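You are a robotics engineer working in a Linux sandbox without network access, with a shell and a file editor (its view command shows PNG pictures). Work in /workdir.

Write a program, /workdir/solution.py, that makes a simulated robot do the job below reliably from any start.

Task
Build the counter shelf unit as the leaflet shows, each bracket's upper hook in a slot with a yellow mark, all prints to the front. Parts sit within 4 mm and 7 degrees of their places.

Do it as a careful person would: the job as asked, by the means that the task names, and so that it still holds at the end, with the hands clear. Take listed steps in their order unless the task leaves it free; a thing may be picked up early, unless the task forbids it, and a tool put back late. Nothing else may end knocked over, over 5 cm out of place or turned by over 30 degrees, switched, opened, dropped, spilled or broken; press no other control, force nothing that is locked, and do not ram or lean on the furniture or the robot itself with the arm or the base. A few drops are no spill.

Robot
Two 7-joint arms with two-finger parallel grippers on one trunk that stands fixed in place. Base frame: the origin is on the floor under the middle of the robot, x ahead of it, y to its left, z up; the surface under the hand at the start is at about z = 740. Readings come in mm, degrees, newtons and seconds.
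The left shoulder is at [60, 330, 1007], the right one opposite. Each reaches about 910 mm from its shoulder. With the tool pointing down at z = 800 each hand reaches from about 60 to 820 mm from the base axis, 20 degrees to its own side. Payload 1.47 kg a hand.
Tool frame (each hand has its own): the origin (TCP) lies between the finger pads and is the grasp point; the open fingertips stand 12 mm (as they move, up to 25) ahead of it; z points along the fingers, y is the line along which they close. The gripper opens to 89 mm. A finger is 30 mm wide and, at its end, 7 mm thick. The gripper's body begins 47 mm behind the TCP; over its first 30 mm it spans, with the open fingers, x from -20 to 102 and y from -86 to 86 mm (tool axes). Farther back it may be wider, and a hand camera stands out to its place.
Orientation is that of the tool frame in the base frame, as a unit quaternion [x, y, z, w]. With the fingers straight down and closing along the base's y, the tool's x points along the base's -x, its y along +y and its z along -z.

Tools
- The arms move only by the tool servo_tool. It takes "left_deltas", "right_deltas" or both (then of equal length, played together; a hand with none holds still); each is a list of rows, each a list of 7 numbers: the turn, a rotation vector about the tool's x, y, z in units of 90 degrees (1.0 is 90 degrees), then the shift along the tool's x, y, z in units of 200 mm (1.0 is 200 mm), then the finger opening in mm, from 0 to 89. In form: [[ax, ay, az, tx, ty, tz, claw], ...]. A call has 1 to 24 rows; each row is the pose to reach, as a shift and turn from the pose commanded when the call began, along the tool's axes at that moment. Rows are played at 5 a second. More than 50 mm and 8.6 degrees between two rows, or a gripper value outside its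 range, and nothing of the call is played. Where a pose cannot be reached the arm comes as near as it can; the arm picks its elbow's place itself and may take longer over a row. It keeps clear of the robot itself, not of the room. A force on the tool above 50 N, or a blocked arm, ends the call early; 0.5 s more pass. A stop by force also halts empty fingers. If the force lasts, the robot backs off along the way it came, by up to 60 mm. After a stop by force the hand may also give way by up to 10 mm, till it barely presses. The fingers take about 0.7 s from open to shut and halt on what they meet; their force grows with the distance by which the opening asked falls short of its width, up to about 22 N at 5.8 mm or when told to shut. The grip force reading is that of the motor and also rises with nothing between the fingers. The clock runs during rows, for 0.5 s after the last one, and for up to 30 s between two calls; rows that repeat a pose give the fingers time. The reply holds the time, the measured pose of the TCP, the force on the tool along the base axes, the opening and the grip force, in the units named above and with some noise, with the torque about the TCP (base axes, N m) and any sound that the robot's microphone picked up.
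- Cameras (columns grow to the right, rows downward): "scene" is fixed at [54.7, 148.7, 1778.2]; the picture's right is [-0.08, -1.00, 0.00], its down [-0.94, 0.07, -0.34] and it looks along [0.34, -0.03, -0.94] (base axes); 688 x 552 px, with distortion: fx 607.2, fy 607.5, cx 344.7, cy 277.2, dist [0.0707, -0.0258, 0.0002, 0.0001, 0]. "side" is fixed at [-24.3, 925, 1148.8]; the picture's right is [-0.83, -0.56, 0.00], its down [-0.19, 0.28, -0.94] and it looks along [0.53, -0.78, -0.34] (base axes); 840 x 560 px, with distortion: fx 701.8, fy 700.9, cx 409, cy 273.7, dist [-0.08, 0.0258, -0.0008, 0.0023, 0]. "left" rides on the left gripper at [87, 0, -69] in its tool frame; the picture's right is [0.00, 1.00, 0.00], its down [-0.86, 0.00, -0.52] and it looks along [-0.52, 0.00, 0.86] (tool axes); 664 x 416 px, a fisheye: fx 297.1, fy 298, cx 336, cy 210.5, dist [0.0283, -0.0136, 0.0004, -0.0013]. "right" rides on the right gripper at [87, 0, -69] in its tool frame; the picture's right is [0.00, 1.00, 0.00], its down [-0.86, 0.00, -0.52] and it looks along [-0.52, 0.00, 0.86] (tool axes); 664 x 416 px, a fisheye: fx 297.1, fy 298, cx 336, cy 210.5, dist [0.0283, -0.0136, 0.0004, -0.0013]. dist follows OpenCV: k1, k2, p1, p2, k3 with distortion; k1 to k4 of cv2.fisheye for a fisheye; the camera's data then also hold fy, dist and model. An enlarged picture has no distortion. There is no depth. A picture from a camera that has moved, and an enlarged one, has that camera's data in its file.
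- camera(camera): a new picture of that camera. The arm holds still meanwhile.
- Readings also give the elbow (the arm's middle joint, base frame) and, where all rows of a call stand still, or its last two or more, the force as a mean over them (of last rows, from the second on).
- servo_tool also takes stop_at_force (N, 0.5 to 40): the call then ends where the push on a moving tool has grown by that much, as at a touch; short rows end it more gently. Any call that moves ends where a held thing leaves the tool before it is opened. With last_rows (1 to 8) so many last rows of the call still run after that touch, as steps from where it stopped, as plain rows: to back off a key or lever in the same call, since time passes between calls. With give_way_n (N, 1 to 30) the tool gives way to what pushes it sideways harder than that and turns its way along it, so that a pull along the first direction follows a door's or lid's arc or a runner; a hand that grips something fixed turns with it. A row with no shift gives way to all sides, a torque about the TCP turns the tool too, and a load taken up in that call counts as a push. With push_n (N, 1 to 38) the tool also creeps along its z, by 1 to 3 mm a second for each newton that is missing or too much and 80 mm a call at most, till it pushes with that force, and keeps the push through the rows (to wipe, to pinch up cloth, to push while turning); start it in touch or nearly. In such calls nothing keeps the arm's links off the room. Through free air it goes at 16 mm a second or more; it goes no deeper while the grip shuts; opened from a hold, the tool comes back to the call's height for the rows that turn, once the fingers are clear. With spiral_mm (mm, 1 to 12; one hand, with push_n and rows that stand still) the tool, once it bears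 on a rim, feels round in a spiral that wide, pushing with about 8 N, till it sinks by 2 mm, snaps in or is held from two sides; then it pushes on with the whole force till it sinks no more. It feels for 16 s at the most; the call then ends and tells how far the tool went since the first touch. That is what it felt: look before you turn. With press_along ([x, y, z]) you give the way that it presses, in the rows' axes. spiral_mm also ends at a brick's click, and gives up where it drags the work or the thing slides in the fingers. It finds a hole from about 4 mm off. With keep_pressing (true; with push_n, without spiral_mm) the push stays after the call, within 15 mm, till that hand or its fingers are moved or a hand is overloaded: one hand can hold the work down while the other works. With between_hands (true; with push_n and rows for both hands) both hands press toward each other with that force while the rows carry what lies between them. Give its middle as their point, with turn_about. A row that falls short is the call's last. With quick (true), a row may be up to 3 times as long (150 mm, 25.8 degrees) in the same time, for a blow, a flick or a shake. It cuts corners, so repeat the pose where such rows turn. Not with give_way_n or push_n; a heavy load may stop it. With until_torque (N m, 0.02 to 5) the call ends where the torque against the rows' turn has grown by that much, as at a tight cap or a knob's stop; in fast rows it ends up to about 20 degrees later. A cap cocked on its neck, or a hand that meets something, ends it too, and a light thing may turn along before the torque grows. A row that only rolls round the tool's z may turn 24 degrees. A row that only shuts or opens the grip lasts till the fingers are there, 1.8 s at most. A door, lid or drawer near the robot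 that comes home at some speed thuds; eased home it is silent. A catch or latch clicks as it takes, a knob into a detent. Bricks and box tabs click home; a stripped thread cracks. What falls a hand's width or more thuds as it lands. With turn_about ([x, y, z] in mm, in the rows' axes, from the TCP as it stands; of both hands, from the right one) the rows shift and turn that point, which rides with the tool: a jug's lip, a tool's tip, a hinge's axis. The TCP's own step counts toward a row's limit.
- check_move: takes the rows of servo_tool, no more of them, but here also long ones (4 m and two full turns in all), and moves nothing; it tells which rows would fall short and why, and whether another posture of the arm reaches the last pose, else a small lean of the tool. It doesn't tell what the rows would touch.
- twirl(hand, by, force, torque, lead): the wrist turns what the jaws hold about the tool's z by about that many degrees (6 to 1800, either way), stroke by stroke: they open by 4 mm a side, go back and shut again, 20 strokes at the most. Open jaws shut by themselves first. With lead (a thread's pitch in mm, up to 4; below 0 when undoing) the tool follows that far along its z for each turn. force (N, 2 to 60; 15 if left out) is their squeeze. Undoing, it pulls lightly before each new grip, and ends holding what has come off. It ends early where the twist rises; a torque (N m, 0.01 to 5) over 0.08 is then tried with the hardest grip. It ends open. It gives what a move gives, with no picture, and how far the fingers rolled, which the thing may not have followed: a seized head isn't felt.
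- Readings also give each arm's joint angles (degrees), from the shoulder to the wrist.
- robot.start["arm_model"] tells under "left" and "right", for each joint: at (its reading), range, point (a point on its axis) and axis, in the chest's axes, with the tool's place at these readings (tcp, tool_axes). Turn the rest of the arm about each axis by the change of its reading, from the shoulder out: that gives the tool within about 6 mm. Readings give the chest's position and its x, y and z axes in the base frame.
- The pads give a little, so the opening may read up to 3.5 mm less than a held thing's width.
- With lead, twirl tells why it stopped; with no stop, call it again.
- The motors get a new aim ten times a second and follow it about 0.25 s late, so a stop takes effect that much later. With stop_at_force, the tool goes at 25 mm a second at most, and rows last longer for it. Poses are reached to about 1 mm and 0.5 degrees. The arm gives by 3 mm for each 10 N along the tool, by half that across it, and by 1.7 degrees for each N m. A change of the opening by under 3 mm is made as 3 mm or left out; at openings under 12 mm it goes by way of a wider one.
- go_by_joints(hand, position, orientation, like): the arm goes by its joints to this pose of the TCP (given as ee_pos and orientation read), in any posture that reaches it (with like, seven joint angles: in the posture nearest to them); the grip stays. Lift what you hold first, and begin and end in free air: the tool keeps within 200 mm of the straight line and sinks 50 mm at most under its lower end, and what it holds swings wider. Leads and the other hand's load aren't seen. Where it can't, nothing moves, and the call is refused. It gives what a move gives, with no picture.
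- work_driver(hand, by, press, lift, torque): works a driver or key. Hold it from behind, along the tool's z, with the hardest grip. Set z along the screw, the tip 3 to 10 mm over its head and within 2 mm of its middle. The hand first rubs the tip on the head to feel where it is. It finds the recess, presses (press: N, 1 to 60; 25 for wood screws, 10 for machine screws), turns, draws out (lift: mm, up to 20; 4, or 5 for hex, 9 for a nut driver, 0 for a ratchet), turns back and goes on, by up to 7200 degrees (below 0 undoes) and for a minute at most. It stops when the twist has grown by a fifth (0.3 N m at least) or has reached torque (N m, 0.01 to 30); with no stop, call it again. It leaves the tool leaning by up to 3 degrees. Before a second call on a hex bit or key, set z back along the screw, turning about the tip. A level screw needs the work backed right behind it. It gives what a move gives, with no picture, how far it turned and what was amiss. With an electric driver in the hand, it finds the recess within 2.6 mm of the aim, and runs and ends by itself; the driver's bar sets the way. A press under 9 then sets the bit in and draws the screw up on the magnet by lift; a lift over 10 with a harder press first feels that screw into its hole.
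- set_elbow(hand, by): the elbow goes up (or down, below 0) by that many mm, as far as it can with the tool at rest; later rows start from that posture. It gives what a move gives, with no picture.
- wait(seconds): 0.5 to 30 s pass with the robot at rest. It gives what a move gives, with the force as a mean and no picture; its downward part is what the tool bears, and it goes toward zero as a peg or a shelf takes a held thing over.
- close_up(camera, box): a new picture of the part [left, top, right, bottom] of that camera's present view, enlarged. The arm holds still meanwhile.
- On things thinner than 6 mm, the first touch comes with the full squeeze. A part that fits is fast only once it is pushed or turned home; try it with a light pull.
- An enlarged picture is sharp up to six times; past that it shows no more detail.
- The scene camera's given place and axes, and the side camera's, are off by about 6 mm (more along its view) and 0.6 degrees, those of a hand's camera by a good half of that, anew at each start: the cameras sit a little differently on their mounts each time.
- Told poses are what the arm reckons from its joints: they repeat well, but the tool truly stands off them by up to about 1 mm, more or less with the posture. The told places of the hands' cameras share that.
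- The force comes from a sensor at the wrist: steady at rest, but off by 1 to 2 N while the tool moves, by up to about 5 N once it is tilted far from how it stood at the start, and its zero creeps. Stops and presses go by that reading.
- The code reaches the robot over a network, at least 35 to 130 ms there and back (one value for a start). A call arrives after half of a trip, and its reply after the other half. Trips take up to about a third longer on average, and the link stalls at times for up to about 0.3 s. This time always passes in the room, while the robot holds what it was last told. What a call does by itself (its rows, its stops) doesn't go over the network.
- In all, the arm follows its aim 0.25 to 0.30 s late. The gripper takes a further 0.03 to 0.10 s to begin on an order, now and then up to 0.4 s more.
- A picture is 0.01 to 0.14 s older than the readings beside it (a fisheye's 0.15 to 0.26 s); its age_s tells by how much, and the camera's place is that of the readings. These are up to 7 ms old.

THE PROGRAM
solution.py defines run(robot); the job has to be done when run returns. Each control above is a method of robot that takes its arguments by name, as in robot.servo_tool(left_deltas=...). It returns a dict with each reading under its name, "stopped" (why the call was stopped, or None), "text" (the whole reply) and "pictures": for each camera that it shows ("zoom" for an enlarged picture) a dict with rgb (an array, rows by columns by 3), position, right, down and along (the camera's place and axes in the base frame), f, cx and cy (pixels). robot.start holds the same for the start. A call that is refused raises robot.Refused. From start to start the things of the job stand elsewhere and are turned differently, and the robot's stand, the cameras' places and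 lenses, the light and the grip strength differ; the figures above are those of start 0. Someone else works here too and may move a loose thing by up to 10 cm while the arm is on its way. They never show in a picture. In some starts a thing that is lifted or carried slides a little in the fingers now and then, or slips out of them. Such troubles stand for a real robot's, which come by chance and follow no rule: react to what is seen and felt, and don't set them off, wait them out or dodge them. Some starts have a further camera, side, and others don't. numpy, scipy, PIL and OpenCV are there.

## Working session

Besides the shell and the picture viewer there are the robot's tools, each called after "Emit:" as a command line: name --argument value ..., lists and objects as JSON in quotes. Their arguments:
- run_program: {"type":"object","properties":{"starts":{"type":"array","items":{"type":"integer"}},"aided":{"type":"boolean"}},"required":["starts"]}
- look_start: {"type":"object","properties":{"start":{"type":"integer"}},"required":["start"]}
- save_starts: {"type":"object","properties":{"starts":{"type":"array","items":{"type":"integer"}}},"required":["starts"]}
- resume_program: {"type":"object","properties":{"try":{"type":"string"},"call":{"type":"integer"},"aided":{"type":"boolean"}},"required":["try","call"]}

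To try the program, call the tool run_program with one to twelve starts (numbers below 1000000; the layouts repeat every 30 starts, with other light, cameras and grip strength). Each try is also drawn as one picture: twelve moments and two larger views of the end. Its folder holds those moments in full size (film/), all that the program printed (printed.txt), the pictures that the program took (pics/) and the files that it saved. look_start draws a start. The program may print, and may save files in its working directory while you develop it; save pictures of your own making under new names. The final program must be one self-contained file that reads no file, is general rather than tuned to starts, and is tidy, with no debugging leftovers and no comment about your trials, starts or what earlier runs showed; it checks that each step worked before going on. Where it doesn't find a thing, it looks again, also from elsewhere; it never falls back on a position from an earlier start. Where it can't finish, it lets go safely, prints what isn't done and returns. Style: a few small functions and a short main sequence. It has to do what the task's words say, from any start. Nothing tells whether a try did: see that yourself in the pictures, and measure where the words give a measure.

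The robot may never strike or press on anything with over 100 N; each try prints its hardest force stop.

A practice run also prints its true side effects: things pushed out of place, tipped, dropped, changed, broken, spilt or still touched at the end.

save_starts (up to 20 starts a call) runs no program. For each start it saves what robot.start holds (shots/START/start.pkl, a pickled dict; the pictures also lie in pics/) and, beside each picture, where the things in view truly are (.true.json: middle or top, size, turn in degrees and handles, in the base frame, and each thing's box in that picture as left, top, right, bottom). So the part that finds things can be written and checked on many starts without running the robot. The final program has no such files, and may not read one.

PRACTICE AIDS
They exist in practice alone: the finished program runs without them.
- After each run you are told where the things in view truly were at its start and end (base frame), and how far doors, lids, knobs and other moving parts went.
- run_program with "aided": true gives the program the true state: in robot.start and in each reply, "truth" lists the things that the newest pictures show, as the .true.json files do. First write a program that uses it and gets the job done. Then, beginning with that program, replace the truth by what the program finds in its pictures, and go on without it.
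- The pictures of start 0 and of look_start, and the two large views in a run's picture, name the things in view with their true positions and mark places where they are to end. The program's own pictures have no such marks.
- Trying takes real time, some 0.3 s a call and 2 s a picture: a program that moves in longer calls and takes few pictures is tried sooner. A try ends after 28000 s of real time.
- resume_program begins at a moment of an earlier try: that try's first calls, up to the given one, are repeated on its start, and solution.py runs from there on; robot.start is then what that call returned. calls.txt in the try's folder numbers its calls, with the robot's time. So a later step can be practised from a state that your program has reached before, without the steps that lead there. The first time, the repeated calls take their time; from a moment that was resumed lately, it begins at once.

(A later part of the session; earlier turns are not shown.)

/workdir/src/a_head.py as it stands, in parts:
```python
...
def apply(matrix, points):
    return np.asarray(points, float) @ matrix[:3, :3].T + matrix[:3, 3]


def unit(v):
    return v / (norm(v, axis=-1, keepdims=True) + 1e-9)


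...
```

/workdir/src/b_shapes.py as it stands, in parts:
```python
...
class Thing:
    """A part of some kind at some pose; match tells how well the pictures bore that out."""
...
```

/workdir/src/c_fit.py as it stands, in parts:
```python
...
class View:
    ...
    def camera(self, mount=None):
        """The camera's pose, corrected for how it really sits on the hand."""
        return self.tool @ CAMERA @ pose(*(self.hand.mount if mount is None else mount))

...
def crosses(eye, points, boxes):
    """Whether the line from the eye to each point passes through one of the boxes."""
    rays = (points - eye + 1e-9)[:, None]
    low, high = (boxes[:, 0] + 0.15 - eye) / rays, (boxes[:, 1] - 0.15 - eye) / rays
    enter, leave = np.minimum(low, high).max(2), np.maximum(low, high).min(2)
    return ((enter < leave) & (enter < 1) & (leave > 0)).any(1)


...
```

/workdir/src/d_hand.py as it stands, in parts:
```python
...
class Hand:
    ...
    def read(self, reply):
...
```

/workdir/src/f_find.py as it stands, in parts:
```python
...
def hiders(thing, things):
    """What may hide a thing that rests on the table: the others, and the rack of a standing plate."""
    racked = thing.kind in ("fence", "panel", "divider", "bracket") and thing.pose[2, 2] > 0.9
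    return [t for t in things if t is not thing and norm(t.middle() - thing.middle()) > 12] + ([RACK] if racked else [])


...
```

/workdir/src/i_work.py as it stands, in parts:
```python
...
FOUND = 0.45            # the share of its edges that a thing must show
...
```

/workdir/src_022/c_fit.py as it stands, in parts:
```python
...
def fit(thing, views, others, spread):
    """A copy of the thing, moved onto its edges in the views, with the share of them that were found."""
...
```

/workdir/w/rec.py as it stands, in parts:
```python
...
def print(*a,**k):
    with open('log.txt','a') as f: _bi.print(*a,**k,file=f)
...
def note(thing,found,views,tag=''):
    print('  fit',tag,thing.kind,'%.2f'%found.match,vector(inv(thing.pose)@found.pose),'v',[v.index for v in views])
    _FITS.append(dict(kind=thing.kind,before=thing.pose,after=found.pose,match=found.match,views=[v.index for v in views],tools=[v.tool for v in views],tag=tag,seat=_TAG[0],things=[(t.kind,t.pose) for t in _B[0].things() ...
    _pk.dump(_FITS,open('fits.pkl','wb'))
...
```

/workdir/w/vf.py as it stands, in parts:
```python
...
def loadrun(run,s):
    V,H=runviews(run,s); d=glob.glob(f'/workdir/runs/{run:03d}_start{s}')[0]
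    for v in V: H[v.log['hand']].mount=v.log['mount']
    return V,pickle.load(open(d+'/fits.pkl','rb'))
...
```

```bash
cd /workdir && cat src/h_grasp.py src/i_work.py src/j_job.py; cat b.sh; cat w/rec.py
```

```text
# ---------------------------------------------------------------- grasps and seats

class Grasp:
    """Fingers that straddle a part from a point on its border, their lowest corner that deep."""

    def __init__(self, border, depth, side, lean, width, play, cost=0.0):
        tip = border @ tool_pose((0, 0, 15 * abs(np.sin(np.radians(lean))) - depth), side, lean)
        self.pose, self.depth, self.width = tip @ pose(z=-fingertip(width)), depth, width
        self.claw, self.cost = min(width + play, 89.0), cost + abs(lean) / 25


def grasps_from_above(kind):
    """The grasps with which a part can be set into its place."""
    top = SHAPES[kind].bounds[1, 2]
    if kind == "upright":
        return [Grasp(pose(z=top), 48, side, lean, 34 if side % 180 else 20, 26, 0.5 * bool(side % 180))
                for side in (0, 90, 180, 270) for lean in range(-30, 61, 10)]
    if kind == "shelf":
        return [Grasp(pose(0, y, 30), 14, side, lean, 80, 9, -y / 20)
                for y in (0, -8, -15) for side in (90, 270) for lean in range(-20, 21, 5)]
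    depths, middle, shifts, steepest = {
        "fence": ([13], 0, (0, 20), 20), "divider": ([19], 0, (0, 10), 40), "bracket": ([20], -48, (0, 12), 40),
        "panel": ([38, 29, 20, 14], 0, (0, 20, 40, 55), 35), "header": ([38], 0, (0, 20, 40), 40)}[kind]
    return [Grasp(pose(middle + x, 0, top), depth, side, lean, 4 if kind == "header" else 3, 13 if depths[0] < 25 else 20,
                  abs(x) / 25 + (depths[0] - depth) / 6)
            for depth in depths for x in {*shifts, *np.negative(shifts)} for side in (0, 180)
            for lean in range(-steepest, steepest + 1, 5)]


class Seat:
    """A part's place: a pose over one carrier or between two.

    The way in lists x, y, z and cant from that pose: where the hand waits, the mouth, any corners, and home."""

    def __init__(self, name, carriers, offset, way, height=0.0):
        self.name, self.kind, self.carriers, self.offset, self.height = name, name.split()[-1], carriers, offset, height
        self.way, self.part = np.array(way, float), None

    def pose(self):
        points = [apply(t.pose, (0, 0, self.height)) for t in self.carriers]
        along = points[1] - points[0] if len(points) > 1 else self.carriers[0].pose[:3, 0]
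        return pose(*np.mean(points, 0), rz=heading(along)) @ self.offset

    def turns(self):
        return (0, 180) if self.kind in ("panel", "divider") else (0,)

    def tool(self, load, stop, turn):
        """The tool's pose that brings a load, given in the tool's frame, to a stop on the way."""
        return self.pose() @ pose(*stop[:3], ry=stop[3]) @ pose(rz=turn) @ inv(load)

    def reached(self, hand):
        """The shift from the seat at which the hand holds its load."""
        return apply(inv(self.pose()), hand.held()[0].pose[:3, 3])

    def nudge(self, hand, by, step, force):
        """Shift the load along the seat's axes; False if it meets something."""
        return hand.shift(self.pose()[:3, :3] @ by, step, stop_at_force=force)

    def focus(self, carrier):
        """The corners of the space in which the part meets a carrier."""
        if carrier.kind == "upright":
            return apply(carrier.pose, list(itertools.product((-25, 25), (-25, 25), (self.height - 50, self.height + 15))))
        (x0, y0, _), (x1, y1, _) = SHAPES[self.kind].bounds
        return apply(self.pose(), list(itertools.product((x0 - 25, x1 + 25), (y0 - 25, y1 + 25), (-5, 45))))


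def burden(hand, poses, claw, relief):
    """The cost of holding the hand at these poses; infinite if it cannot."""
    effort, spin = strain(hand, poses).max(), np.abs(hand.posture(poses)[4]).max()
    if effort > 1:
        return np.inf
    broken = crowding(hand, poses, hand_points(claw, tips=False), relief).max()
    tips = crowding(hand, poses, hand_points(claw), relief).max()
    shun = sum(5 * np.exp(-norm(vector(inv(bad) @ poses[0]) / [90, 90, 90, 20, 20, 20]) ** 2) for bad in hand.shunned)
    return np.inf if tips == 3 else 3 * effort ** 3 + (0, 0.2, 1.5, 9)[broken] + max(0, spin - 150) / 30 + shun


def taking_cost(hand, part, grasp, relief):
    tool = part.pose @ grasp.pose
    return burden(hand, [pose(z=up) @ tool for up in (0, 30, 70)], grasp.claw, relief)


def setting_cost(hand, seat, grasp, relief):
    """The cost of the better way round for setting a part into its seat, and that turn."""
    def cost(turn):
        stops = (0, 0, 0, 0), *seat.way[:-1], (0, 0, 45, 0)
        return burden(hand, [seat.tool(inv(grasp.pose), stop, turn) for stop in stops], grasp.claw, relief)

    return min((cost(turn), turn) for turn in seat.turns())


def direct_plan(bench, parts, seat):
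    """The cheapest part, hand, grasp and turn that serve both for taking and for setting."""
    relief, plans = bench.relief(), []
    settings = [(hand, grasp, *setting_cost(hand, seat, grasp, relief))
                for hand in bench.hands for grasp in grasps_from_above(seat.kind)]
    for part in parts:
        relief = bench.relief(part)
        for hand, grasp, cost, turn in settings:
            if cost < np.inf:
                plans.append((cost + grasp.cost + taking_cost(hand, part, grasp, relief), part, hand, grasp, turn))
    return min(plans, key=lambda plan: plan[0], default=(np.inf,))

# ---------------------------------------------------------------- taking and setting

FOUND = 0.45            # the share of its edges that a thing must show
SEATED = {"base": (1.5, 1.5, 0.8, 0.1, 0.1, 0.4), "upright": (1.2, 1.2, 0.8, 0.5, 0.5, 1.2), "shelf": (2, 2, 2, 1.5, 0.6, 0.7),
          "panel": (1.5, 1.5, 3, 0.6, 0.6, 0.5), "header": (2, 2, 3, 1.5, 1, 0.6), "bracket": (1.5, 1.5, 3, 2, 2, 3),
          "fence": (2, 1.5, 3, 2, 1, 0.6), "divider": (2, 1.5, 3, 2, 2, 1.5)}


def refit(thing, views, others, spread):
    """Move a thing to where the views show it."""
    found = fit(thing, views, others, spread)
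    note(thing, found, views)  #D
    if found.match < FOUND:
        raise Lost(f"the {thing.kind} is not where it was")
    thing.pose = found.pose


def inspect(bench, part):
    """Look at a loose part from both sides and settle which way round it is."""
    hand, others, views = bench.nearest_hand(part), hiders(part, bench.things()), []
    for turn in (20, 200, -30, 150):
        if len(views) < 2:
            views += bench.close_ups(hand, part, [heading(part.pose[:3, 1]) + turn])
    middle = pose(*part.shape.bounds.mean(0))
    turns = (0, 90, 180, 270) if part.kind == "upright" else (0, 180)
    guesses = [Thing(part.kind, part.pose @ middle @ pose(rz=turn) @ inv(middle)) for turn in turns]
    spread = resting_spread(part, 4, 10 if part.kind == "upright" else 2)
    fits = [fit(guess, views, others, spread) for guess in guesses]
    print("  inspect", part.kind, [(round(t.match, 2), round(float(facing_front(t, views, others)), 2)) for t in fits])  #D
    part.pose = max(fits, key=lambda t: t.match + facing_front(t, views, others)).pose
    refit(part, views, others, resting_spread(part, 1, 1))
    if part.kind == "upright":
        part.marks = np.max([yellowness(part, view, others) for view in views], 0)
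    part.inspected = True


def take(bench, hand, part, grasp):
    """Grip a loose part and lift it out."""
    def tool(up):
        return pose(z=up) @ part.pose @ grasp.pose

    hand.claw, hand.grasp, others = grasp.claw, grasp, hiders(part, bench.things())
    bench.go(hand, tool(70))
    refit(part, bench.peer(hand, part, part.corners()), others, resting_spread(part, 3, 1.5))
    hand.close_in(tool(grasp.depth + 15))
    refit(Thing(part.kind, part.pose), [hand.look(part.corners())], others, resting_spread(part, 0.7, 0.5))
    if hand.move(tool(4), 4, stop_at_force=6):
        hand.move(tool(0), 2, stop_at_force=5)
    if norm(hand.pose[:3, 3] - tool(0)[:3, 3]) > 4:
        let_go(bench, hand)
        raise Trouble(f"the fingers did not get round the {part.kind}")
    if hand.stopped:
        hand.shift((0, 0, 1.5))
    hand.grip(0)
    off = vector(inv(hand.pose) @ tool(0)) * [1, 0, 1, 0, 1, 0]
    print("  gripped", hand.opening, hand.force, off)  #D
    if abs(hand.opening - grasp.width) > min(3, grasp.width / 2):
        let_go(bench, hand)
        raise Lost(f"the {part.kind} is not between the fingers")
    bench.loose.remove(part)
    hand.load, part.pose = part, pose(*off) @ inv(grasp.pose)
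    rises = [pose(z=up) @ hand.pose for up in range(50, 260, 15)]
    load = apply(part.pose, skin(part.shape.boxes))
    clear = rises[np.argmax(crowding(hand, rises, load, bench.relief()) < 3)]
    if not hand.move(clear, 4, stop_at_force=12):
        let_go(bench, hand)
        raise Lost(f"the {part.kind} did not come along")


def let_go(bench, hand):
    """Open the fingers and rise until the hand is clear."""
    hand.load = None
    hand.grip(hand.grasp.claw)
    poses = [pose(z=hand.grasp.depth + up) @ hand.pose for up in range(25, 140, 10)]
    merit = crowding(hand, poses, hand_points(hand.claw), bench.relief()).clip(1) + 5 * (strain(hand, poses) > 1)
    hand.move(poses[merit.argmin()], 5, stop_at_force=12)


def watch(bench, hand, seat):
    """See with the other hand how the part lies in the fingers, against its carriers; whether it has slid or turned."""
    part, things = hand.held()[0], bench.things()
    view = hand.mate.look(np.vstack([part.corners(), *map(seat.focus, seat.carriers)]))
    fits = [fit(c, [view], [part, *hiders(c, things)], (2, 2, 2, 0.05, 0.05, 0.05)) for c in seat.carriers]
    for c, found in zip(seat.carriers, fits):  #D
        note(c, found, [view], "ref")  #D
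    errors = [found.middle() - c.middle() for c, found in zip(seat.carriers, fits) if found.match > FOUND]
    view.tool = pose(*-np.sum(errors, 0) / len(errors)) @ view.tool if errors else view.tool
    pinched = np.abs(hand.load.pose[1, :3]) > 0.7
    found = locate(part, [view], things, np.r_[np.where(pinched, 0.03, 1.6), np.where(pinched, 0.9, 0.02)])
    note(part, found, [view], "held")  #D
    moved = found.match > FOUND and norm(found.corners() - part.corners(), axis=1).max() > 1.6
    if moved:
        hand.load.pose = inv(hand.pose) @ found.pose
    return moved


def line_up(hand, seat, turn):
    """Close in on the mouth of a seat in short steps, each of which takes out some of the sideways error."""
    mouth, out = seat.way[1, :3], unit(seat.way[0, :3] - seat.way[1, :3])
    hand.close_in(seat.tool(hand.load.pose, seat.way[1] + np.r_[14 * out, 0], turn), hand.load.pose[:3, 3])
    for gap in (10, 7, 4.5, 2, 0):
        off = mouth + gap * out - seat.reached(hand)
        if not seat.nudge(hand, 0.45 * off + 0.55 * (off @ out) * out, 1.5, 2.5):
            break
    print("   at", seat.reached(hand))  #D


def advance(hand, seat, last, stop):
    """Bring the load along one leg of a seat's way.  Where it meets a rim, tap round for the gap."""
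    def left():
        return (stop[:3] - seat.reached(hand)) @ way

    way = unit(stop[:3] - last[:3])
    across, least, taps = np.linalg.svd(way[None])[2][1:], np.inf, 0
    while left() > 0 and taps < 8:
        if seat.nudge(hand, way * min(left(), 13), 1.0, 2.5) and left() > 1.5:
            seat.nudge(hand, way * left(), 4 if left() > 40 else 1.5, 5)
        print("  felt", stop, "at", seat.reached(hand), hand.force)  #D
        if left() < 3.5 - min(stop[2], 0):
            break
        if left() < least - 2.5:
            least, middle, taps = left(), seat.reached(hand), 0
        taps += 1
        aside = 0.8 * taps ** 0.5 * np.array([np.cos(2.4 * taps), np.sin(2.4 * taps)])
        seat.nudge(hand, -2 * way, 2, 7)
        seat.nudge(hand, (aside + across @ (middle - seat.reached(hand))) @ across, 2, 4)
    return taps < 8


def feel_in(hand, seat):
    """Follow the seat's way in by touch, as far as the load goes."""
    for last, stop in zip(seat.way[1:], seat.way[2:]):
        if stop[3] != last[3]:
            pivot = seat.pose() @ pose(*seat.reached(hand))
            hand.move(pivot @ pose(ry=stop[3] - last[3]) @ inv(pivot) @ hand.pose, stop_at_force=7)
        if not advance(hand, seat, last, stop):
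            break


def draw_out(hand, seat):
    for last, stop in zip(seat.way[::-1], seat.way[-2::-1]):
        advance(hand, seat, last, stop)


def put(bench, hand, seat):
    """Set what the hand holds into its seat, and let go only once it is seen to be home."""
    turn = setting_cost(hand, seat, hand.grasp, bench.relief())[1]
    bench.go(hand, seat.tool(hand.load.pose, seat.way[0], turn))
    for carrier in seat.carriers:
        refit(carrier, bench.peer(hand, carrier, seat.focus(carrier)), hiders(carrier, bench.things()), SEATED[carrier.kind])
    bench.post_watcher(hand, [seat.tool(hand.load.pose, stop, turn) for stop in seat.way[[0, 1, -1]]])
    for _ in range(4):
        watch(bench, hand, seat)
        line_up(hand, seat, turn)
        if not watch(bench, hand, seat):
            feel_in(hand, seat)
            watch(bench, hand, seat)
            if np.all(np.abs(seat.reached(hand)) < (4, 4, 3.5)):
                break
        draw_out(hand, seat)
    else:
        raise Trouble(f"the {seat.name} does not go in")
    part, part.pose = hand.load, seat.pose()
    bench.built.append(part)
    let_go(bench, hand)
    bench.park(hand.mate)
    verify(bench, hand, seat, part)


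def verify(bench, hand, seat, part):
    """Look at a part that was set.  If it is not home, it counts as loose again."""
    views = bench.peer(hand, part, part.corners())
    found = locate(part, views, hiders(part, bench.things()), SEATED[part.kind])
    note(part, found, views, "seated")  #D
    off, part.pose = vector(inv(part.pose) @ found.pose), found.pose
    if found.match > FOUND and np.all(np.abs(off) < (6, 4, 4, 6, 4, 4)):
        seat.part = part
        return
    bench.loose.append(bench.built.pop())
    raise (Trouble if found.match > FOUND else Lost)(f"the {seat.name} is not in its place")


def fetch(bench, seat):
    """Get a part for the seat into a hand, looked over and held so that it can be set."""
    while True:
        cost, *plan = direct_plan(bench, [t for t in bench.loose if t.kind == seat.kind], seat)
        if cost == np.inf:
            raise Lost(f"no {seat.kind} is within reach")
        part, hand, grasp, _ = plan
        if part.inspected or seat.kind in ("panel", "divider"):
            break
        inspect(bench, part)
    print(" plan", hand.name, round(cost, 1), vector(grasp.pose))  #D
    take(bench, hand, part, grasp)


def fill(bench, seat):
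    """Fill a seat; after any trouble, try again, with a new look round if something has gone astray."""
    astray = False
    for attempt in range(6):
        try:
            if astray:
                count_parts(bench, bench.overview(35 * (attempt % 3 - 1)))
                print([(t.kind[:3], round(t.match, 2), t.middle().round()) for t in bench.things()])  #D
            if not bench.holder():
                fetch(bench, seat)
            return put(bench, bench.holder(), seat)
        except Trouble as trouble:
            print(f"{seat.name}: {trouble}")
            astray = isinstance(trouble, Lost)
            for hand in bench.hands:
                hand.shunned += [] if astray else [hand.pose]
                if hand.pose[2, 3] < TABLE + 150:
                    hand.shift((0, 0, 50), 5, stop_at_force=12)
    raise Trouble(f"the {seat.name} could not be set")

# ---------------------------------------------------------------- the job

def marked_slots(posts):
    marked = SLOTS[np.maximum(*[post.marks for post in posts]) > 0.8]
    if len(marked) != 2:
        raise Trouble("the two yellow marks are not to be seen")
    return marked


def leaflet(bench):
    """The seats in the leaflet's order; each is worked out once those before it are filled."""
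    def drop(depth):
        return [(0, 0, depth + 28, 0), (0, 0, depth + 3, 0), (0, 0, -4, 0)]

    base = bench.built[0]
    yield Seat("bottom fence", [base], pose(0, -104.9, 23), drop(12))
    sockets = [Seat(f"{name} upright", [base], pose(side * POST, 0, FLOOR), drop(35))
               for side, name in zip(SIDES, ("left", "right"))]
    yield from sockets
    posts = [seat.part for seat in sockets]
    for name, depth in (("lower", 197), ("upper", 100)):
        way = [(0, 0, depth + up, 1.6) for up in (30, 6, -20)] + [(0, 0, -4, 0)]
        yield Seat(f"{name} panel", posts, pose(z=-depth), way, POST_TOP)
    for name, slot in zip(("lower", "upper"), marked_slots(posts)):
        for side, post in zip(("left", "right"), posts):
            way = [(-38, 0, 7.4, 0), (-12, 0, 7.4, 0), (1.2, 0, 7.4, 0), (1.2, 0, -4, 0)]
            yield Seat(f"{name} {side} bracket", [post], pose(0, -10, 5.8, rz=90), way, slot)
        shelf = Seat(f"{name} shelf", posts, pose(0, -57.7, -6.2), [(0, -20, 38, 0), (0, 0, 15, 0), (0, 0, -4, 0)], slot)
        yield shelf
        yield Seat(f"{name} fence", [shelf.part], pose(0, -40.9, 17.4), drop(13))
        for side, x in (("left", -35), ("right", 35)):
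            yield Seat(f"{name} {side} divider", [shelf.part], pose(x, 2.5, 18, rz=90), drop(12))
    yield Seat("header", posts, pose(z=-12), drop(12), POST_TOP)


def run(robot):
    bench = Bench(robot)
    begin(bench)  #D
    take_stock(bench)
    for seat in leaflet(bench):
        mark(bench, seat)  #D
        fill(bench, seat)
    for hand in bench.hands:
        bench.park(hand)
#!/bin/bash
# b.sh x1  -> experiment build; b.sh dev -> full + recorder; b.sh -> final (lines ending in #D dropped)
cd /workdir
if [ -z "$1" ]; then cat src/*.py | grep -v '#D$' > solution.py
elif [ "$1" = dev ]; then cat src/*.py w/rec.py > solution.py
else cat src/*.py w/$1.py w/rec.py > solution.py; fi
python3 -c "import ast;ast.parse(open('/workdir/solution.py').read())"; wc -l solution.py

# ---- dev recorder
import pickle as _pk, time as _tm, builtins as _bi, traceback as _tb
def print(*a,**k):
    with open('log.txt','a') as f: _bi.print(*a,**k,file=f)
np.set_printoptions(precision=2,suppress=True,linewidth=200)
_LOG=[]; _TRUTH=[None]; _TAG=['']; _FITS=[]; _B=[None]
_look0=Hand.look
def _look(self,at=None):
    v=_look0(self,at); v.index=len(_LOG)
    _LOG.append(dict(pic={k:x for k,x in v.picture.items() if k!='rgb'},hand=self.name,tool=v.tool,opening=self.opening,blocks=list(v.blocks),mload=(self.mate.load.kind,self.mate.pose@self.mate.load.pose) if self.mate.load else None,mount=self.mount.copy(),joints=self.joints,tag=_TAG[0],truth=_TRUTH[0],load=(self.load.kind,self.load.pose) if self.load else None,call=SPY.n))
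    _pk.dump(_LOG,open('views.pkl','wb')); return v
Hand.look=_look
def note(thing,found,views,tag=''):
    print('  fit',tag,thing.kind,'%.2f'%found.match,vector(inv(thing.pose)@found.pose),'v',[v.index for v in views])
    _FITS.append(dict(kind=thing.kind,before=thing.pose,after=found.pose,match=found.match,views=[v.index for v in views],tools=[v.tool for v in views],tag=tag,seat=_TAG[0],things=[(t.kind,t.pose) for t in _B[0].things() if t is not thing]))
    _pk.dump(_FITS,open('fits.pkl','wb'))
def begin(bench): _B[0]=bench; _TAG[0]='survey'
def mark(bench,seat):
    _TAG[0]=seat.name
    if seat.name=='bottom fence': print([(t.kind[:3],round(t.match,2)) for t in bench.things()],[h.mount for h in bench.hands])
    print('==',seat.name,'call',SPY.n,'t',SPY.time,'cpu %.0f'%_tm.process_time())
    st=lambda L:[(t.kind,t.pose,t.inspected,t.marks) for t in L]
    _pk.dump(dict(call=SPY.n,start=dict(arm_model=SPY.start['arm_model'],pictures={h.name:{k:x for k,x in h.lens.items() if k!='rgb'} for h in bench.hands}),loose=st(bench.loose),built=st(bench.built),fixed=st(bench.fixed),area=bench.area,hands=[(h.mount,h.claw) for h in bench.hands]),open('state_%s.pkl'%seat.name.replace(' ','_'),'wb'))
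class _Spy:
    def __init__(s,r): s.r=r; s.start=r.start; s.Refused=r.Refused; s.n=0; s.time=0
    def __getattr__(s,k):
        f=getattr(s.r,k)
        def g(**kw):
            r=f(**kw); s.n+=1; s.kw=kw; s.time=r.get('time',s.time); s.last=r
            if r.get('truth'): _TRUTH[0]=r['truth']
            if r.get('stopped'): print('   [%d] stop: %s'%(s.n,r['stopped'][:80]))
            return r
        return g
_run0=run
def run(robot):
    global SPY
    SPY=_Spy(robot); t=_tm.time(); c=_tm.process_time()
    _pk.dump(robot.start.get('truth'),open('truth.pkl','wb'))
    try: _run0(SPY)
    except Exception as e: print(_tb.format_exc()[-900:]); _bi.print('EXC',_TAG[0],repr(e)[:150])
    finally: print('calls',SPY.n,'sim',SPY.time,'real %.0f cpu %.0f'%(_tm.time()-t,_tm.process_time()-c))
```

```bash
cd /workdir && ./b.sh dev && time python3 w/plan30.py 6,23 && cat w/res.py && cat w/lg.sh && cat w/plan30.py && cat w/st.py
```

```text
1419 solution.py
6 -94  fL0 uL3 uR2 pL7 pL2 bL4 bR1 sL2 fL0 dL1 dL1 bL1 bR1 sL1 fL0 dL1 dL1 hdr['0', '1'] 21s
23 -76  fL0 [left upright set ['0', '0']] [right upright set ['0', '0']] pL6 pL2 bR1 bR2 sR2 fL0 dL0 dL0 bL0 bR1 sL1 fL0 dL0 dR1 hdr['0', 'inf'] 22s
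"""res.py RUN START seat_name [xN] : dev build that resumes at the mark of that seat"""
import sys,pickle,glob,base64,zlib,numpy as np,subprocess
run,s,name=int(sys.argv[1]),int(sys.argv[2]),sys.argv[3]; D=f'/workdir/runs/{run:03d}_start{s}'
d=pickle.load(open(f'{D}/state_{name}.pkl','rb'))
if 'start' not in d:
    st=pickle.load(open(f'/workdir/shots/{s%30}/start.pkl','rb')); V=pickle.load(open(D+'/views.pkl','rb'))
    d['start']=dict(arm_model=st['arm_model'],pictures={h:next(v['pic'] for v in V if v['hand']==h) for h in('left','right')})
def plain(x):
    if isinstance(x,np.ndarray): return ('A',x.tolist())
    if isinstance(x,np.generic): return x.item()
    if isinstance(x,dict): return {k:plain(v) for k,v in x.items()}
    if isinstance(x,(list,tuple)): return [plain(v) for v in x]
    return x
src=''.join(open(f).read() for f in sorted(glob.glob('/workdir/src/*.py')))
src+=f'''
_STATE={plain(d)!r}
def _un(x):
    if isinstance(x,tuple): return np.array(x[1])
    if isinstance(x,dict): return {{k:_un(v) for k,v in x.items()}}
    if isinstance(x,list): return [_un(v) for v in x]
    return x
def restore(robot):
    d=_un(_STATE); st=dict(robot.start); st.update(d['start']); robot.n=d['call']
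    for p in st['pictures'].values(): p['rgb']=np.zeros((416,664,3),np.uint8)
    st['stopped']=None; robot.start=st; b=Bench(robot)
    def mk(L):
        out=[]
        for k,p,i,m in L:
            t=Thing(k,p); t.inspected,t.marks=i,m; out.append(t)
        return out
    b.loose,b.built,b.fixed,b.area=mk(d['loose']),mk(d['built']),mk(d['fixed']),d['area']
    for h,(m,c) in zip(b.hands,d['hands']): h.mount,h.claw=m,c
    begin(b); it=leaflet(b)
    for t in b.built[1:]+[None]:
        seat=next(it); seat.part=t
    return b,seat,it
UNTIL={sys.argv[5].replace('_',' ') if len(sys.argv)>5 else None!r}
def run(robot):
    bench,seat,rest=restore(robot)
    for seat in itertools.chain([seat],rest):
        if seat.name==UNTIL: break
        mark(bench,seat); fill(bench,seat)
    else:
        for hand in bench.hands: bench.park(hand)
'''
if len(sys.argv)>4 and sys.argv[4]!='-': src+=open(f'/workdir/w/{sys.argv[4]}.py').read()
open('/workdir/solution.py','w').write(src+open('/workdir/w/rec.py').read()); compile(open('/workdir/solution.py').read(),'s','exec')
print('resume',D.split('/')[-1],'call',d['call'])
#!/bin/bash
f=$(printf "/workdir/runs/%03d_start$2/log.txt" $1)
if [ -n "$4" ]; then sed -n "/== $3/,/== $4/p" $f; else sed -n "/== $3/,\$p" $f; fi | grep -v '^    [^ ]\|^     *[~^]\|Traceback' | sed 's/  */ /g; s/\[ /[/g; s/ \]/]/g; s/stopped in row//; s/the force on the tool changed by as much as was.*/F/; s/File "solution.py", line//' | cut -c1-200
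exec(open('/workdir/w/dev.py').read()); exec(open('/workdir/w/aid.py').read())
import time
class Rb: pass
def marked_slots(p): return 104,192
def make(s):
    r=Rb(); r.start=pickle.load(open(f'/workdir/shots/{s}/start.pkl','rb')); b=Bench(r)
    T=[thing_of(t) for t in layout_truth(s)]
    f=[t for t in T if t.kind=='fence'][0]; T+=[Thing('fence',f.pose@pose(y=d)) for d in (-43,43)]
    b.built=[t for t in T if t.kind=='base']; b.loose=[t for t in T if t.kind!='base']; m=b.built[0].middle()
    x=max(m[0]+150,max(t.corners()[:,0].max() for t in T if abs(t.middle()[1]-m[1])<230)+10)
    b.fixed=[Thing('leaflet',pose(x,m[1],740,rz=-90))]; b.area=np.vstack([t.corners() for t in T]+[[(0,-400,0),(0,400,0)]]); return b
if __name__=='__main__':
  for s in map(int,sys.argv[1].split(',')):
    b=make(s); line=''; t0=time.time()
    for seat in leaflet(b):
        parts=[t for t in b.loose if t.kind==seat.kind]
        if parts:
            p=direct_plan(b,parts,seat)
            if p[0]<np.inf: line+=' %s%s%.0f'%(seat.kind[0],p[2].name[0].upper(),p[0]); b.loose.remove(p[1])
            else:
                r=b.relief(); line+=' [%s set %s]'%(seat.name,['%.0f'%min(setting_cost(h,seat,g,r)[0] for g in grasps_from_above(seat.kind)) for h in b.hands]); b.loose.remove(parts[0])
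        else:
            r=b.relief(); line+=' hdr%s'%(['%.0f'%min(setting_cost(h,seat,g,r)[0] for g in grasps_from_above(seat.kind)) for h in b.hands])
        seat.part=Thing(seat.kind,seat.pose()); b.built.append(seat.part)
    print(s,'%d'%heading(b.built[0].pose[:2,0]),line,'%.0fs'%(time.time()-t0),flush=True)
__name__='x'
exec(open('/workdir/w/vf.py').read())
class Rb: pass
def state(run,s,name):
    r=Rb(); r.start=pickle.load(open(f'/workdir/shots/{s%30}/start.pkl','rb')); b=Bench(r)
    d=pickle.load(open(f'/workdir/runs/{run:03d}_start{s}/state_{name}.pkl','rb'))
    def mk(L):
        out=[]
        for k,p,i,m in L:
            t=Thing(k,p); t.inspected,t.marks=i,m; out.append(t)
        return out
    b.loose,b.built,b.fixed,b.area=mk(d['loose']),mk(d['built']),mk(d['fixed']),d['area']
    for h,(m,c) in zip(b.hands,d['hands']): h.mount,h.claw=m,c
    it=leaflet(b)
    for t in b.built[1:]+[None]:
        seat=next(it); seat.part=t
    return b,seat
real	0m43.628s
user	0m43.258s
sys	0m0.294s
```

```bash
cd /workdir && python3 w/res.py 23 63 lower_panel - lower_shelf
```

```text
resume 023_start63 call 254
```

Emit:
resume_program --try "023_start63" --call 254 --aided true

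```text
start 63: the program ran to its end; ended at 1006 s after 338 calls; force stops 0; side effects: none; picture: runs/025_start63/film.png
truly, at the start (base frame, mm): shelf base middle [581.0, 69.0, 761.0], turned -6.0 degrees; slotted upright middle [674.0, -49.0, 856.0], turned 19.0 degrees; back panel middle [467.0, -147.0, 794.0], turned -90.0 degrees; slotted upright middle [290.0, -128.0, 856.0], turned -107.0 degrees; back panel middle [522.0, -147.0, 794.0], turned -90.0 degrees; shelf bracket middle [362.0, 197.0, 765.0], turned -90.0 degrees; shelf divider middle [375.0, 229.0, 764.0], turned 0.0 degrees; shelf bracket middle [362.0, 135.0, 765.0], turned -90.0 degrees; shelf divider middle [375.0, 167.0, 764.0], turned 0.0 degrees; metal shelf middle [349.0, 385.0, 757.0], turned -93.0 degrees; price fence middle [372.0, -147.0, 761.0], turned -90.0 degrees; shelf bracket middle [362.0, 73.0, 765.0], turned -90.0 degrees; shelf divider middle [375.0, 105.0, 764.0], turned 0.0 degrees; shelf bracket middle [362.0, 11.0, 765.0], turned -90.0 degrees; shelf divider middle [375.0, 43.0, 764.0], turned 0.0 degrees; metal shelf middle [481.0, 398.0, 757.0], turned -98.0 degrees
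truly, at the end (base frame, mm): shelf base middle [581.0, 69.0, 761.0], turned -6.0 degrees; slotted upright middle [690.0, 106.0, 864.0], turned -6.0 degrees; back panel middle [584.0, 116.0, 831.0], turned 174.0 degrees; slotted upright middle [481.0, 126.0, 864.0], turned -6.0 degrees; back panel middle [586.0, 115.0, 928.0], turned -5.0 degrees; shelf bracket middle [475.0, 77.0, 836.0], turned -6.0 degrees; shelf divider middle [375.0, 228.0, 764.0], turned 0.0 degrees; shelf bracket middle [685.0, 56.0, 836.0], turned -5.0 degrees; shelf divider middle [375.0, 166.0, 764.0], turned 0.0 degrees; metal shelf middle [349.0, 385.0, 757.0], turned -93.0 degrees; price fence middle [576.0, 12.0, 778.0], turned -6.0 degrees; shelf bracket middle [362.0, 73.0, 765.0], turned -90.0 degrees; shelf divider middle [375.0, 104.0, 764.0], turned 0.0 degrees; shelf bracket middle [362.0, 11.0, 765.0], turned -90.0 degrees; shelf divider middle [375.0, 42.0, 764.0], turned 0.0 degrees; metal shelf middle [481.0, 398.0, 757.0], turned -98.0 degrees
```

```bash
cd /workdir && w/lg.sh 25 63 "lower panel" | grep -v stop:; ./b.sh dev
```

```text
== lower panel call 254 t 0 cpu 0
 plan left 6.3 [48.4 -0. 87.5 0. 165. 0.]
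 fit panel 0.68 [-1.32 -0.09 -0.07 -0.12 -0.12 -0.15] v [0, 1]
 fit panel 0.59 [-0.01 0.06 -0.02 -0.02 0.01 -0.02] v [2]
 gripped 2.8 [0.9 0.1 0.1] [-0.19 -0. -0.26 0. 0.37 0.]
 fit upright 0.69 [-0.52 0.21 -0.1 0.04 -0.03 0.01] v [3, 4]
 fit upright 0.00 [-0. 0. 0. 0. -0. 0.] v [5, 6]
lower panel: the upright is not where it was
[('she', 0.54, array([481., 399., 757.])), ('she', 0.49, array([350., 386., 757.])), ('pan', 0.62, array([522., -146., 795.])), ('fen', 0.57, array([329., -146., 761.])), ('fen', 0.57, array([414., -1
 fit upright 0.76 [1.08 0.6 0.1 0.15 -0.39 0.55] v [12, 13]
 fit upright 0.71 [0.71 1.09 0.06 0.2 -0.33 0.02] v [14, 15]
 fit ref upright 0.58 [-0.65 0.43 -0.32 -0.01 0.01 -0.] v [16]
 fit ref upright 0.71 [-0.77 0.97 -0.24 -0. 0.02 -0.] v [16]
 fit held panel 0.74 [1.3 0. 0.88 -0. 0.1 -0.] v [16]
 at [-0.52 -0.47 203.53]
 fit ref upright 0.61 [-0.93 0.6 -0.18 -0.02 0.02 -0.] v [17]
 fit ref upright 0.73 [-0.53 0.52 -0.1 -0. 0. -0.] v [17]
 fit held panel 0.73 [-0.28 -0. -0.88 0. -0.05 0.] v [17]
 felt [0. 0. 177. 1.6] at [-0.16 -0.03 176.83] [0.6 0.2 -0.3]
 felt [0. 0. -4. 0.] at [-0.23 -0.69 0.68] [0.6 0.7 0.1]
 fit ref upright 0.58 [-0.67 -0.02 0.1 -0.02 0.02 -0.] v [18]
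 fit ref upright 0.68 [-0.78 0.49 -0.29 -0. 0.03 0.] v [18]
 fit held panel 0.62 [0.02 -0. -0.29 0. 0.05 -0.] v [18]
 fit seated panel 0.72 [-0.66 -0.8 0.04 -0.12 -0.13 -0.26] v [19, 20]
== upper panel call 351 t 624.7 cpu 36
 plan left 0.3 [2.22 -0. 85.7 -0. -175. -0.]
 fit panel 0.71 [-1.71 -0.13 -0.37 0.14 -0.16 -0.11] v [21, 22]
 fit panel 0.70 [-0. -0.02 0.01 -0.09 -0.01 0.01] v [23]
 gripped 2.8 [0.2 0.2 0.6] [0.19 0. 0.46 -0. -0.05 0.]
 fit upright 0.69 [-0.72 -0.88 0.11 -0.17 0.24 -0.61] v [24, 25]
 fit upright 0.68 [-1.26 -0.44 -0.81 -0.15 0.36 0.1] v [26, 27]
 fit ref upright 0.67 [-0.53 0.37 -0.06 0. -0.01 -0.] v [28]
 fit ref upright 0.69 [0.01 0.32 1.01 -0. -0.04 0.] v [28]
 fit held panel 0.73 [0.33 0. -0.02 -0. 0.19 0.] v [28]
 at [0.21 0. 105.62]
 fit ref upright 0.68 [-0.57 0.36 -0.07 0. -0.01 -0.] v [29]
 fit ref upright 0.68 [0.02 0.31 1.01 -0. -0.04 0.] v [29]
 fit held panel 0.76 [-0.12 0. -0.54 -0. 0.21 0.] v [29]
 felt [0. 0. 80. 1.6] at [0.18 0.3 80.32] [0.2 0.2 -0.2]
 felt [0. 0. -4. 0.] at [0.61 0.34 0.75] [0.4 0.6 -0.1]
 fit ref upright 0.65 [-0.36 0.23 0. 0. -0. -0.] v [30]
 fit ref upright 0.64 [-0.08 0.34 0.92 -0. -0.04 0.] v [30]
 fit held panel 0.81 [-0. 0. -0.69 -0. 0.18 0.] v [30]
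 fit seated panel 0.65 [0.14 0.14 0.5 -0.27 0.13 0.12] v [31, 32]
== lower left bracket call 423 t 738.3 cpu 49
 inspect bracket [(0.75, 0.0), (0.33, 0.0)]
 fit bracket 0.74 [-0.03 0.01 -0.02 0.07 0.02 0.02] v [33, 34]
 plan right 0.9 [-54.6 -0. 8.5 0. 165. 0.]
 fit bracket 0.77 [-1.12 0.26 0.31 0.01 0.07 0.11] v [35, 36]
 fit bracket 0.78 [-0.01 -0.12 -0.03 0.11 -0.04 0.01] v [37]
 gripped 2.8 [-0.8 0.9 -0.2] [-0.36 -0. 0.47 -0. 0.22 -0.]
 fit upright 0.76 [0.03 -0.31 0.49 0.18 0. 0.12] v [38, 39]
 fit ref upright 0.66 [0.26 1.22 -0.07 0.01 -0. -0.] v [40]
 fit held bracket 0.63 [0.14 -0. 0.24 -0. -0.03 -0.] v [40]
 at [-12.74 0.07 7.01]
 fit ref upright 0.66 [-0.01 1.5 -0.42 0.01 -0. -0.] v [41]
 fit held bracket 0.65 [-0.4 -0. 1.21 -0. -0.19 -0.] v [41]
 felt [1.2 0. 7.4 0.] at [0.55 -0.25 7.11] [-0.2 -0.1 -0.3]
 felt [1.2 0. -4. 0.] at [0.48 -0.41 4.5] [-0.4 -0.5 0.6]
 felt [1.2 0. -4. 0.] at [1.03 -0.86 4.5] [-0.4 -0.5 0.9]
 felt [1.2 0. -4. 0.] at [-0.17 -0.45 4.52] [-0.1 1.4 1.2]
 felt [1.2 0. -4. 0.] at [0.48 -0.19 4.27] [-0.3 -0.3 0.5]
 felt [1.2 0. -4. 0.] at [0.35 -1.78 4.44] [-0.9 -0.2 1.2]
 felt [1.2 0. -4. 0.] at [0.01 0.24 4.2] [0. 0.8 1.1]
 felt [1.2 0. -4. 0.] at [0.93 -0.97 4.5] [-0.3 -0.5 0.6]
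 felt [1.2 0. -4. 0.] at [-0.58 -1.23 4.09] [0. 0.5 0.5]
 fit ref upright 0.70 [-0.15 1.44 -0.68 0.01 -0. -0.] v [42]
 fit held bracket 0.60 [0.09 0. -2.18 -0. 0.13 0.] v [42]
 fit seated bracket 0.78 [-0.71 0.58 -0.22 0.02 -1.45 -0.15] v [43, 44]
== lower right bracket call 514 t 878.2 cpu 56
 inspect bracket [(0.74, 0.0), (0.37, 0.0)]
 fit bracket 0.74 [0. 0.01 -0.04 -0.01 0.05 0.01] v [45, 46]
 plan right 2.1 [-62.62 -0. 9.48 0. 145. 0.]
 fit bracket 0.77 [-0.59 0.17 0.37 0.05 0.03 0.14] v [47, 48]
 fit bracket 0.87 [-0.05 0.28 -0.02 -0.07 -0.13 0.02] v [49]
 gripped 2.8 [-0.9 1.7 -0.4] [-0.24 -0. 0.37 0. -0.11 -0.]
 fit upright 0.76 [-0.09 0.28 0.49 0.06 -0.12 0.22] v [50, 51]
 fit ref upright 0.64 [0.26 -1.47 0.13 -0.01 -0. -0.] v [52]
 fit held bracket 0.66 [1.13 0. -6.47 -0. 4.68 0.] v [52]
 at [-11.98 -0.37 7.87]
 fit ref upright 0.64 [0.47 -1.46 0.57 -0.01 -0. -0.] v [53]
 fit held bracket 0.63 [0.11 0. -0.62 0. 0. -0.] v [53]
 felt [1.2 0. 7.4 0.] at [0.43 0.18 7.67] [-0.6 -2.1 0.3]
 felt [1.2 0. -4. 0.] at [0.35 0.18 5.87] [-0.5 -1.5 1.3]
 felt [1.2 0. -4. 0.] at [0.65 -0.89 6.07] [-0.7 -1.8 0.6]
 felt [1.2 0. -4. 0.] at [-0.73 -0.02 -0.03] [-0.8 -1. 1.6]
 fit ref upright 0.61 [0.55 -1.55 0.45 -0.01 -0. -0.] v [54]
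 fit held bracket 0.65 [0.1 0. -0.67 0. 0.05 -0.] v [54]
 fit seated bracket 0.75 [-1.57 0.13 0.66 0.17 -1.1 0.32] v [55, 56]
calls 592 sim 1006.4 real 608 cpu 63
1419 solution.py
```

```bash
cd /workdir && cat w/vf.py && python3 w/vf.py 25 63 | head -30
```

```text
"""vf.py run start fitidx,fitidx.. [scale] : draws fits"""
exec(open('/workdir/w/dev.py').read())
def loadrun(run,s):
    V,H=runviews(run,s); d=glob.glob(f'/workdir/runs/{run:03d}_start{s}')[0]
    for v in V: H[v.log['hand']].mount=v.log['mount']
    return V,pickle.load(open(d+'/fits.pkl','rb'))
def show(V,F,idx,out='pics/vf.png',cols=3,scale=.8,which='after'):
    ims=[]
    for k in idx:
        f=F[k]; t=Thing(f['kind'],f[which]); o=hiders(t,[Thing(*x) for x in f['things']]); o=[x for x in o if x is not RACK or f['tag']=='']
        for i in f['views']:
            v=V[i]; v.tool=f['tools'][f['views'].index(i)] if 'tools' in f else v.tool
            im=draw(v,[t],o,gain=1.5)
            cv2.putText(im,'%d v%d %s %.2f'%(k,i,f['kind'],f['match']),(5,18),0,.6,(0,255,255),2); ims.append(im)
    grid(ims,out,cols,scale)
if __name__=='__main__':
    V,F=loadrun(int(sys.argv[1]),int(sys.argv[2]))
    if len(sys.argv)<4:
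        for k,f in enumerate(F): print(k,f['seat'],f['tag'],f['kind'],'%.2f'%f['match'],f['views'])
    else: show(V,F,[int(k) for k in sys.argv[3].split(',')],scale=float(sys.argv[4]) if len(sys.argv)>4 else .8)
0 lower panel  panel 0.68 [0, 1]
1 lower panel  panel 0.59 [2]
2 lower panel  upright 0.69 [3, 4]
3 lower panel  upright 0.00 [5, 6]
4 lower panel  upright 0.76 [12, 13]
5 lower panel  upright 0.71 [14, 15]
6 lower panel ref upright 0.58 [16]
7 lower panel ref upright 0.71 [16]
8 lower panel held panel 0.74 [16]
9 lower panel ref upright 0.61 [17]
10 lower panel ref upright 0.73 [17]
11 lower panel held panel 0.73 [17]
12 lower panel ref upright 0.58 [18]
13 lower panel ref upright 0.68 [18]
14 lower panel held panel 0.62 [18]
15 lower panel seated panel 0.72 [19, 20]
16 upper panel  panel 0.71 [21, 22]
17 upper panel  panel 0.70 [23]
18 upper panel  upright 0.69 [24, 25]
19 upper panel  upright 0.68 [26, 27]
20 upper panel ref upright 0.67 [28]
21 upper panel ref upright 0.69 [28]
22 upper panel held panel 0.73 [28]
23 upper panel ref upright 0.68 [29]
24 upper panel ref upright 0.68 [29]
25 upper panel held panel 0.76 [29]
26 upper panel ref upright 0.65 [30]
27 upper panel ref upright 0.64 [30]
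28 upper panel held panel 0.81 [30]
29 upper panel seated panel 0.65 [31, 32]
```

```bash
cd /workdir && python3 w/vf.py 25 63 3,8,14,22 0.7
```

```text
(no output)
```

View /workdir/pics/vf.png

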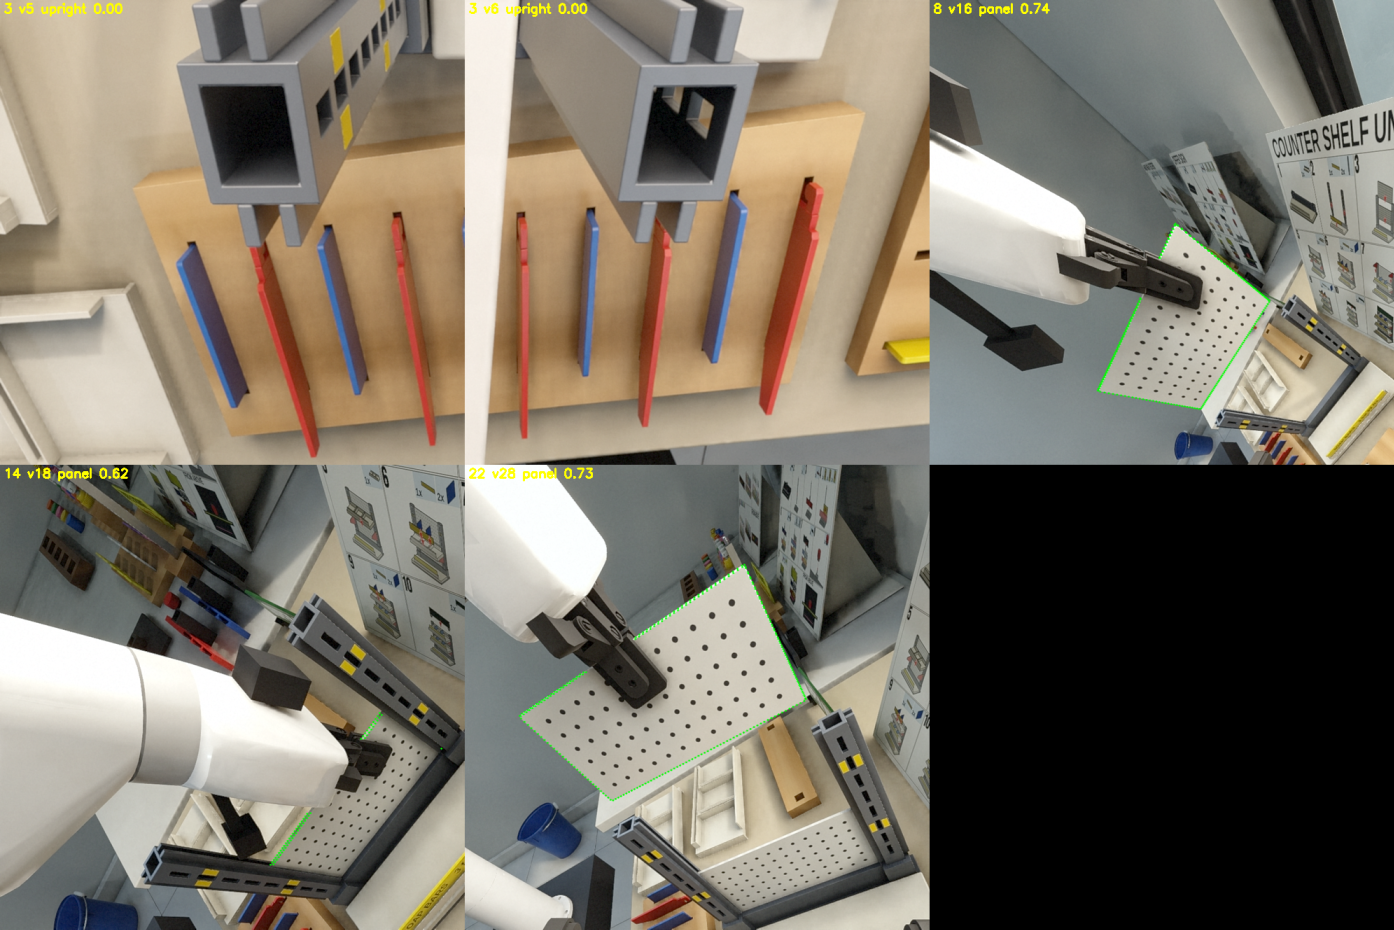

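```bash
cd /workdir && cat w/dev.py && cat > /tmp/d1.py <<'E'
__name__='x'
exec(open('/workdir/w/vf.py').read())
V,F=loadrun(25,63); f=F[3]; t=Thing(f['kind'],f['before']); o=hiders(t,[Thing(*x) for x in f['things']])
for i in f['views']:
    v=V[i]; P=apply(t.pose,t.shape.edges.mean(1)); cam=v.camera(); print('cam',cam[:3,3], v.picture['f'], v.picture['cx'],v.picture['cy'])
    local=apply(inv(cam),P); print('cone',(unit(local)[:,2]>0.48).mean(), unit(local)[:,2].max())
    for name,place,boxes in [(x.kind,x.pose,x.shape.boxes) for x in [t]+o]+[('blk',*b) for b in v.blocks]:
        back=inv(place); c=crosses(apply(back,cam[:3,3]),apply(back,P),boxes).mean()
        if c>0: print(name,c)
E
python3 /tmp/d1.py
```

```text
"""offline helpers: exec the src files and wrap recorded pictures"""
import sys,glob,json,pickle,re,numpy as np,cv2
np.set_printoptions(precision=2,suppress=True,linewidth=200)
for f in sorted(glob.glob('/workdir/src/*.py')): exec(compile(open(f).read(),f,'exec'))
def loadpic(path):
    p=json.load(open(path[:-4]+'.json')); p['rgb']=cv2.imread(path)[:,:,::-1].copy(); return p
class FakeHand:
    def __init__(s,m=None): s.mount=np.zeros(6) if m is None else np.array(m,float)
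def toldframe(p): return frame(p['position'],[p[k] for k in('right','down','along')])
def oldview(run,n,base,hand,opening=89):
    g=lambda n:loadpic(glob.glob(f'/workdir/runs/{run:03d}_*/pics/{n:03d}_*.png')[0])
    return View(g(n),hand,toldframe(g(base))@inv(CAMERA),opening)
def draw(view,things,others=(),scale=1,gain=1.0,hand=False):
    im=view.picture['rgb'][:,:,::-1].astype(float); im=(255*(im/255)**(1/gain)).astype(np.uint8)
    im=cv2.resize(im,None,fx=scale,fy=scale,interpolation=cv2.INTER_CUBIC)
    for t in things:
        e=apply(t.pose,t.shape.edges).mean(1); s=view.sees(e,[*things,*others]); uv=(view.project(e[s])+.5)*scale-.5
        for u,v in uv: cv2.circle(im,(int(u*16),int(v*16)),int(12*max(1,scale**.5)),(255,0,255) if t.kind in('header',) else (0,255,0),-1,cv2.LINE_AA,4)
    if hand:
        for b in view.blocks[0][1]:
            for a,c in wires(*b.T):
                uv=(view.project(apply(view.tool,np.linspace(a,c,12)))+.5)*scale-.5
                cv2.polylines(im,[np.clip(uv,-5000,5000).astype(np.int32)],False,(0,255,255),1)
    return im
def grid(ims,out,cols=3,scale=1):
    h=max(i.shape[0] for i in ims); w=max(i.shape[1] for i in ims); rows=(len(ims)+cols-1)//cols
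    M=np.zeros((rows*h,cols*w,3),np.uint8)
    for k,i in enumerate(ims): M[k//cols*h:k//cols*h+i.shape[0],k%cols*w:k%cols*w+i.shape[1]]=i
    cv2.imwrite(out,cv2.resize(M,None,fx=scale,fy=scale,interpolation=cv2.INTER_AREA))
def runviews(run,start=None,use='tcp'):
    d=glob.glob(f'/workdir/runs/{run:03d}_start{"*" if start is None else start}')[0]
    L=pickle.load(open(d+'/views.pkl','rb')); files=[f for f in sorted(glob.glob(d+'/pics/*.png'),key=lambda f:int(f.split('/')[-1].split('_')[0])) if not f.split('/')[-1].startswith('000_')]
    H={'left':FakeHand(),'right':FakeHand()}; out=[]
    for l,f in zip(L,files):
        p=dict(l['pic']); p['rgb']=cv2.imread(f)[:,:,::-1].copy(); H[l['hand']].name=l['hand']
        v=View(p,H[l['hand']],l['tool'],l.get('blocks') or [(l['tool'],finger_boxes(l['opening']))]); v.log=l; v.tag=l['tag']; v.file=f
        if use=='cam': v.tool=toldframe(p)@inv(CAMERA)
        out.append(v)
    return out,H
cam [ 509.65   81.59 1138.52] 1080.9 710.5 1002.3
cone 0.0 0.316459600699665
upright 0.47466216216216217
base 0.0472972972972973
cam [ 518.85  171.59 1140.22] 1048.8 -70.9 984.8
cone 0.0 0.31743099726702273
upright 0.5422297297297297
base 0.0472972972972973
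blk 0.022804054054054054
```

```bash
cd /workdir && python3 - <<'E'
import re
p='src/i_work.py'; s=open(p).read()
s=s.replace('''    """Move a thing to where the views show it."""
    found = fit(thing, views, others, spread)
    note(thing, found, views)  #D
    if found.match < FOUND:''','''    """Move a thing to where the views show it, if they take in its place at all."""
    found = fit(thing, views, others, spread)
    note(thing, found, views)  #D
    if 0 < found.match < FOUND:''')
open(p,'w').write(s)
E
./b.sh dev
```

```text
1419 solution.py
```

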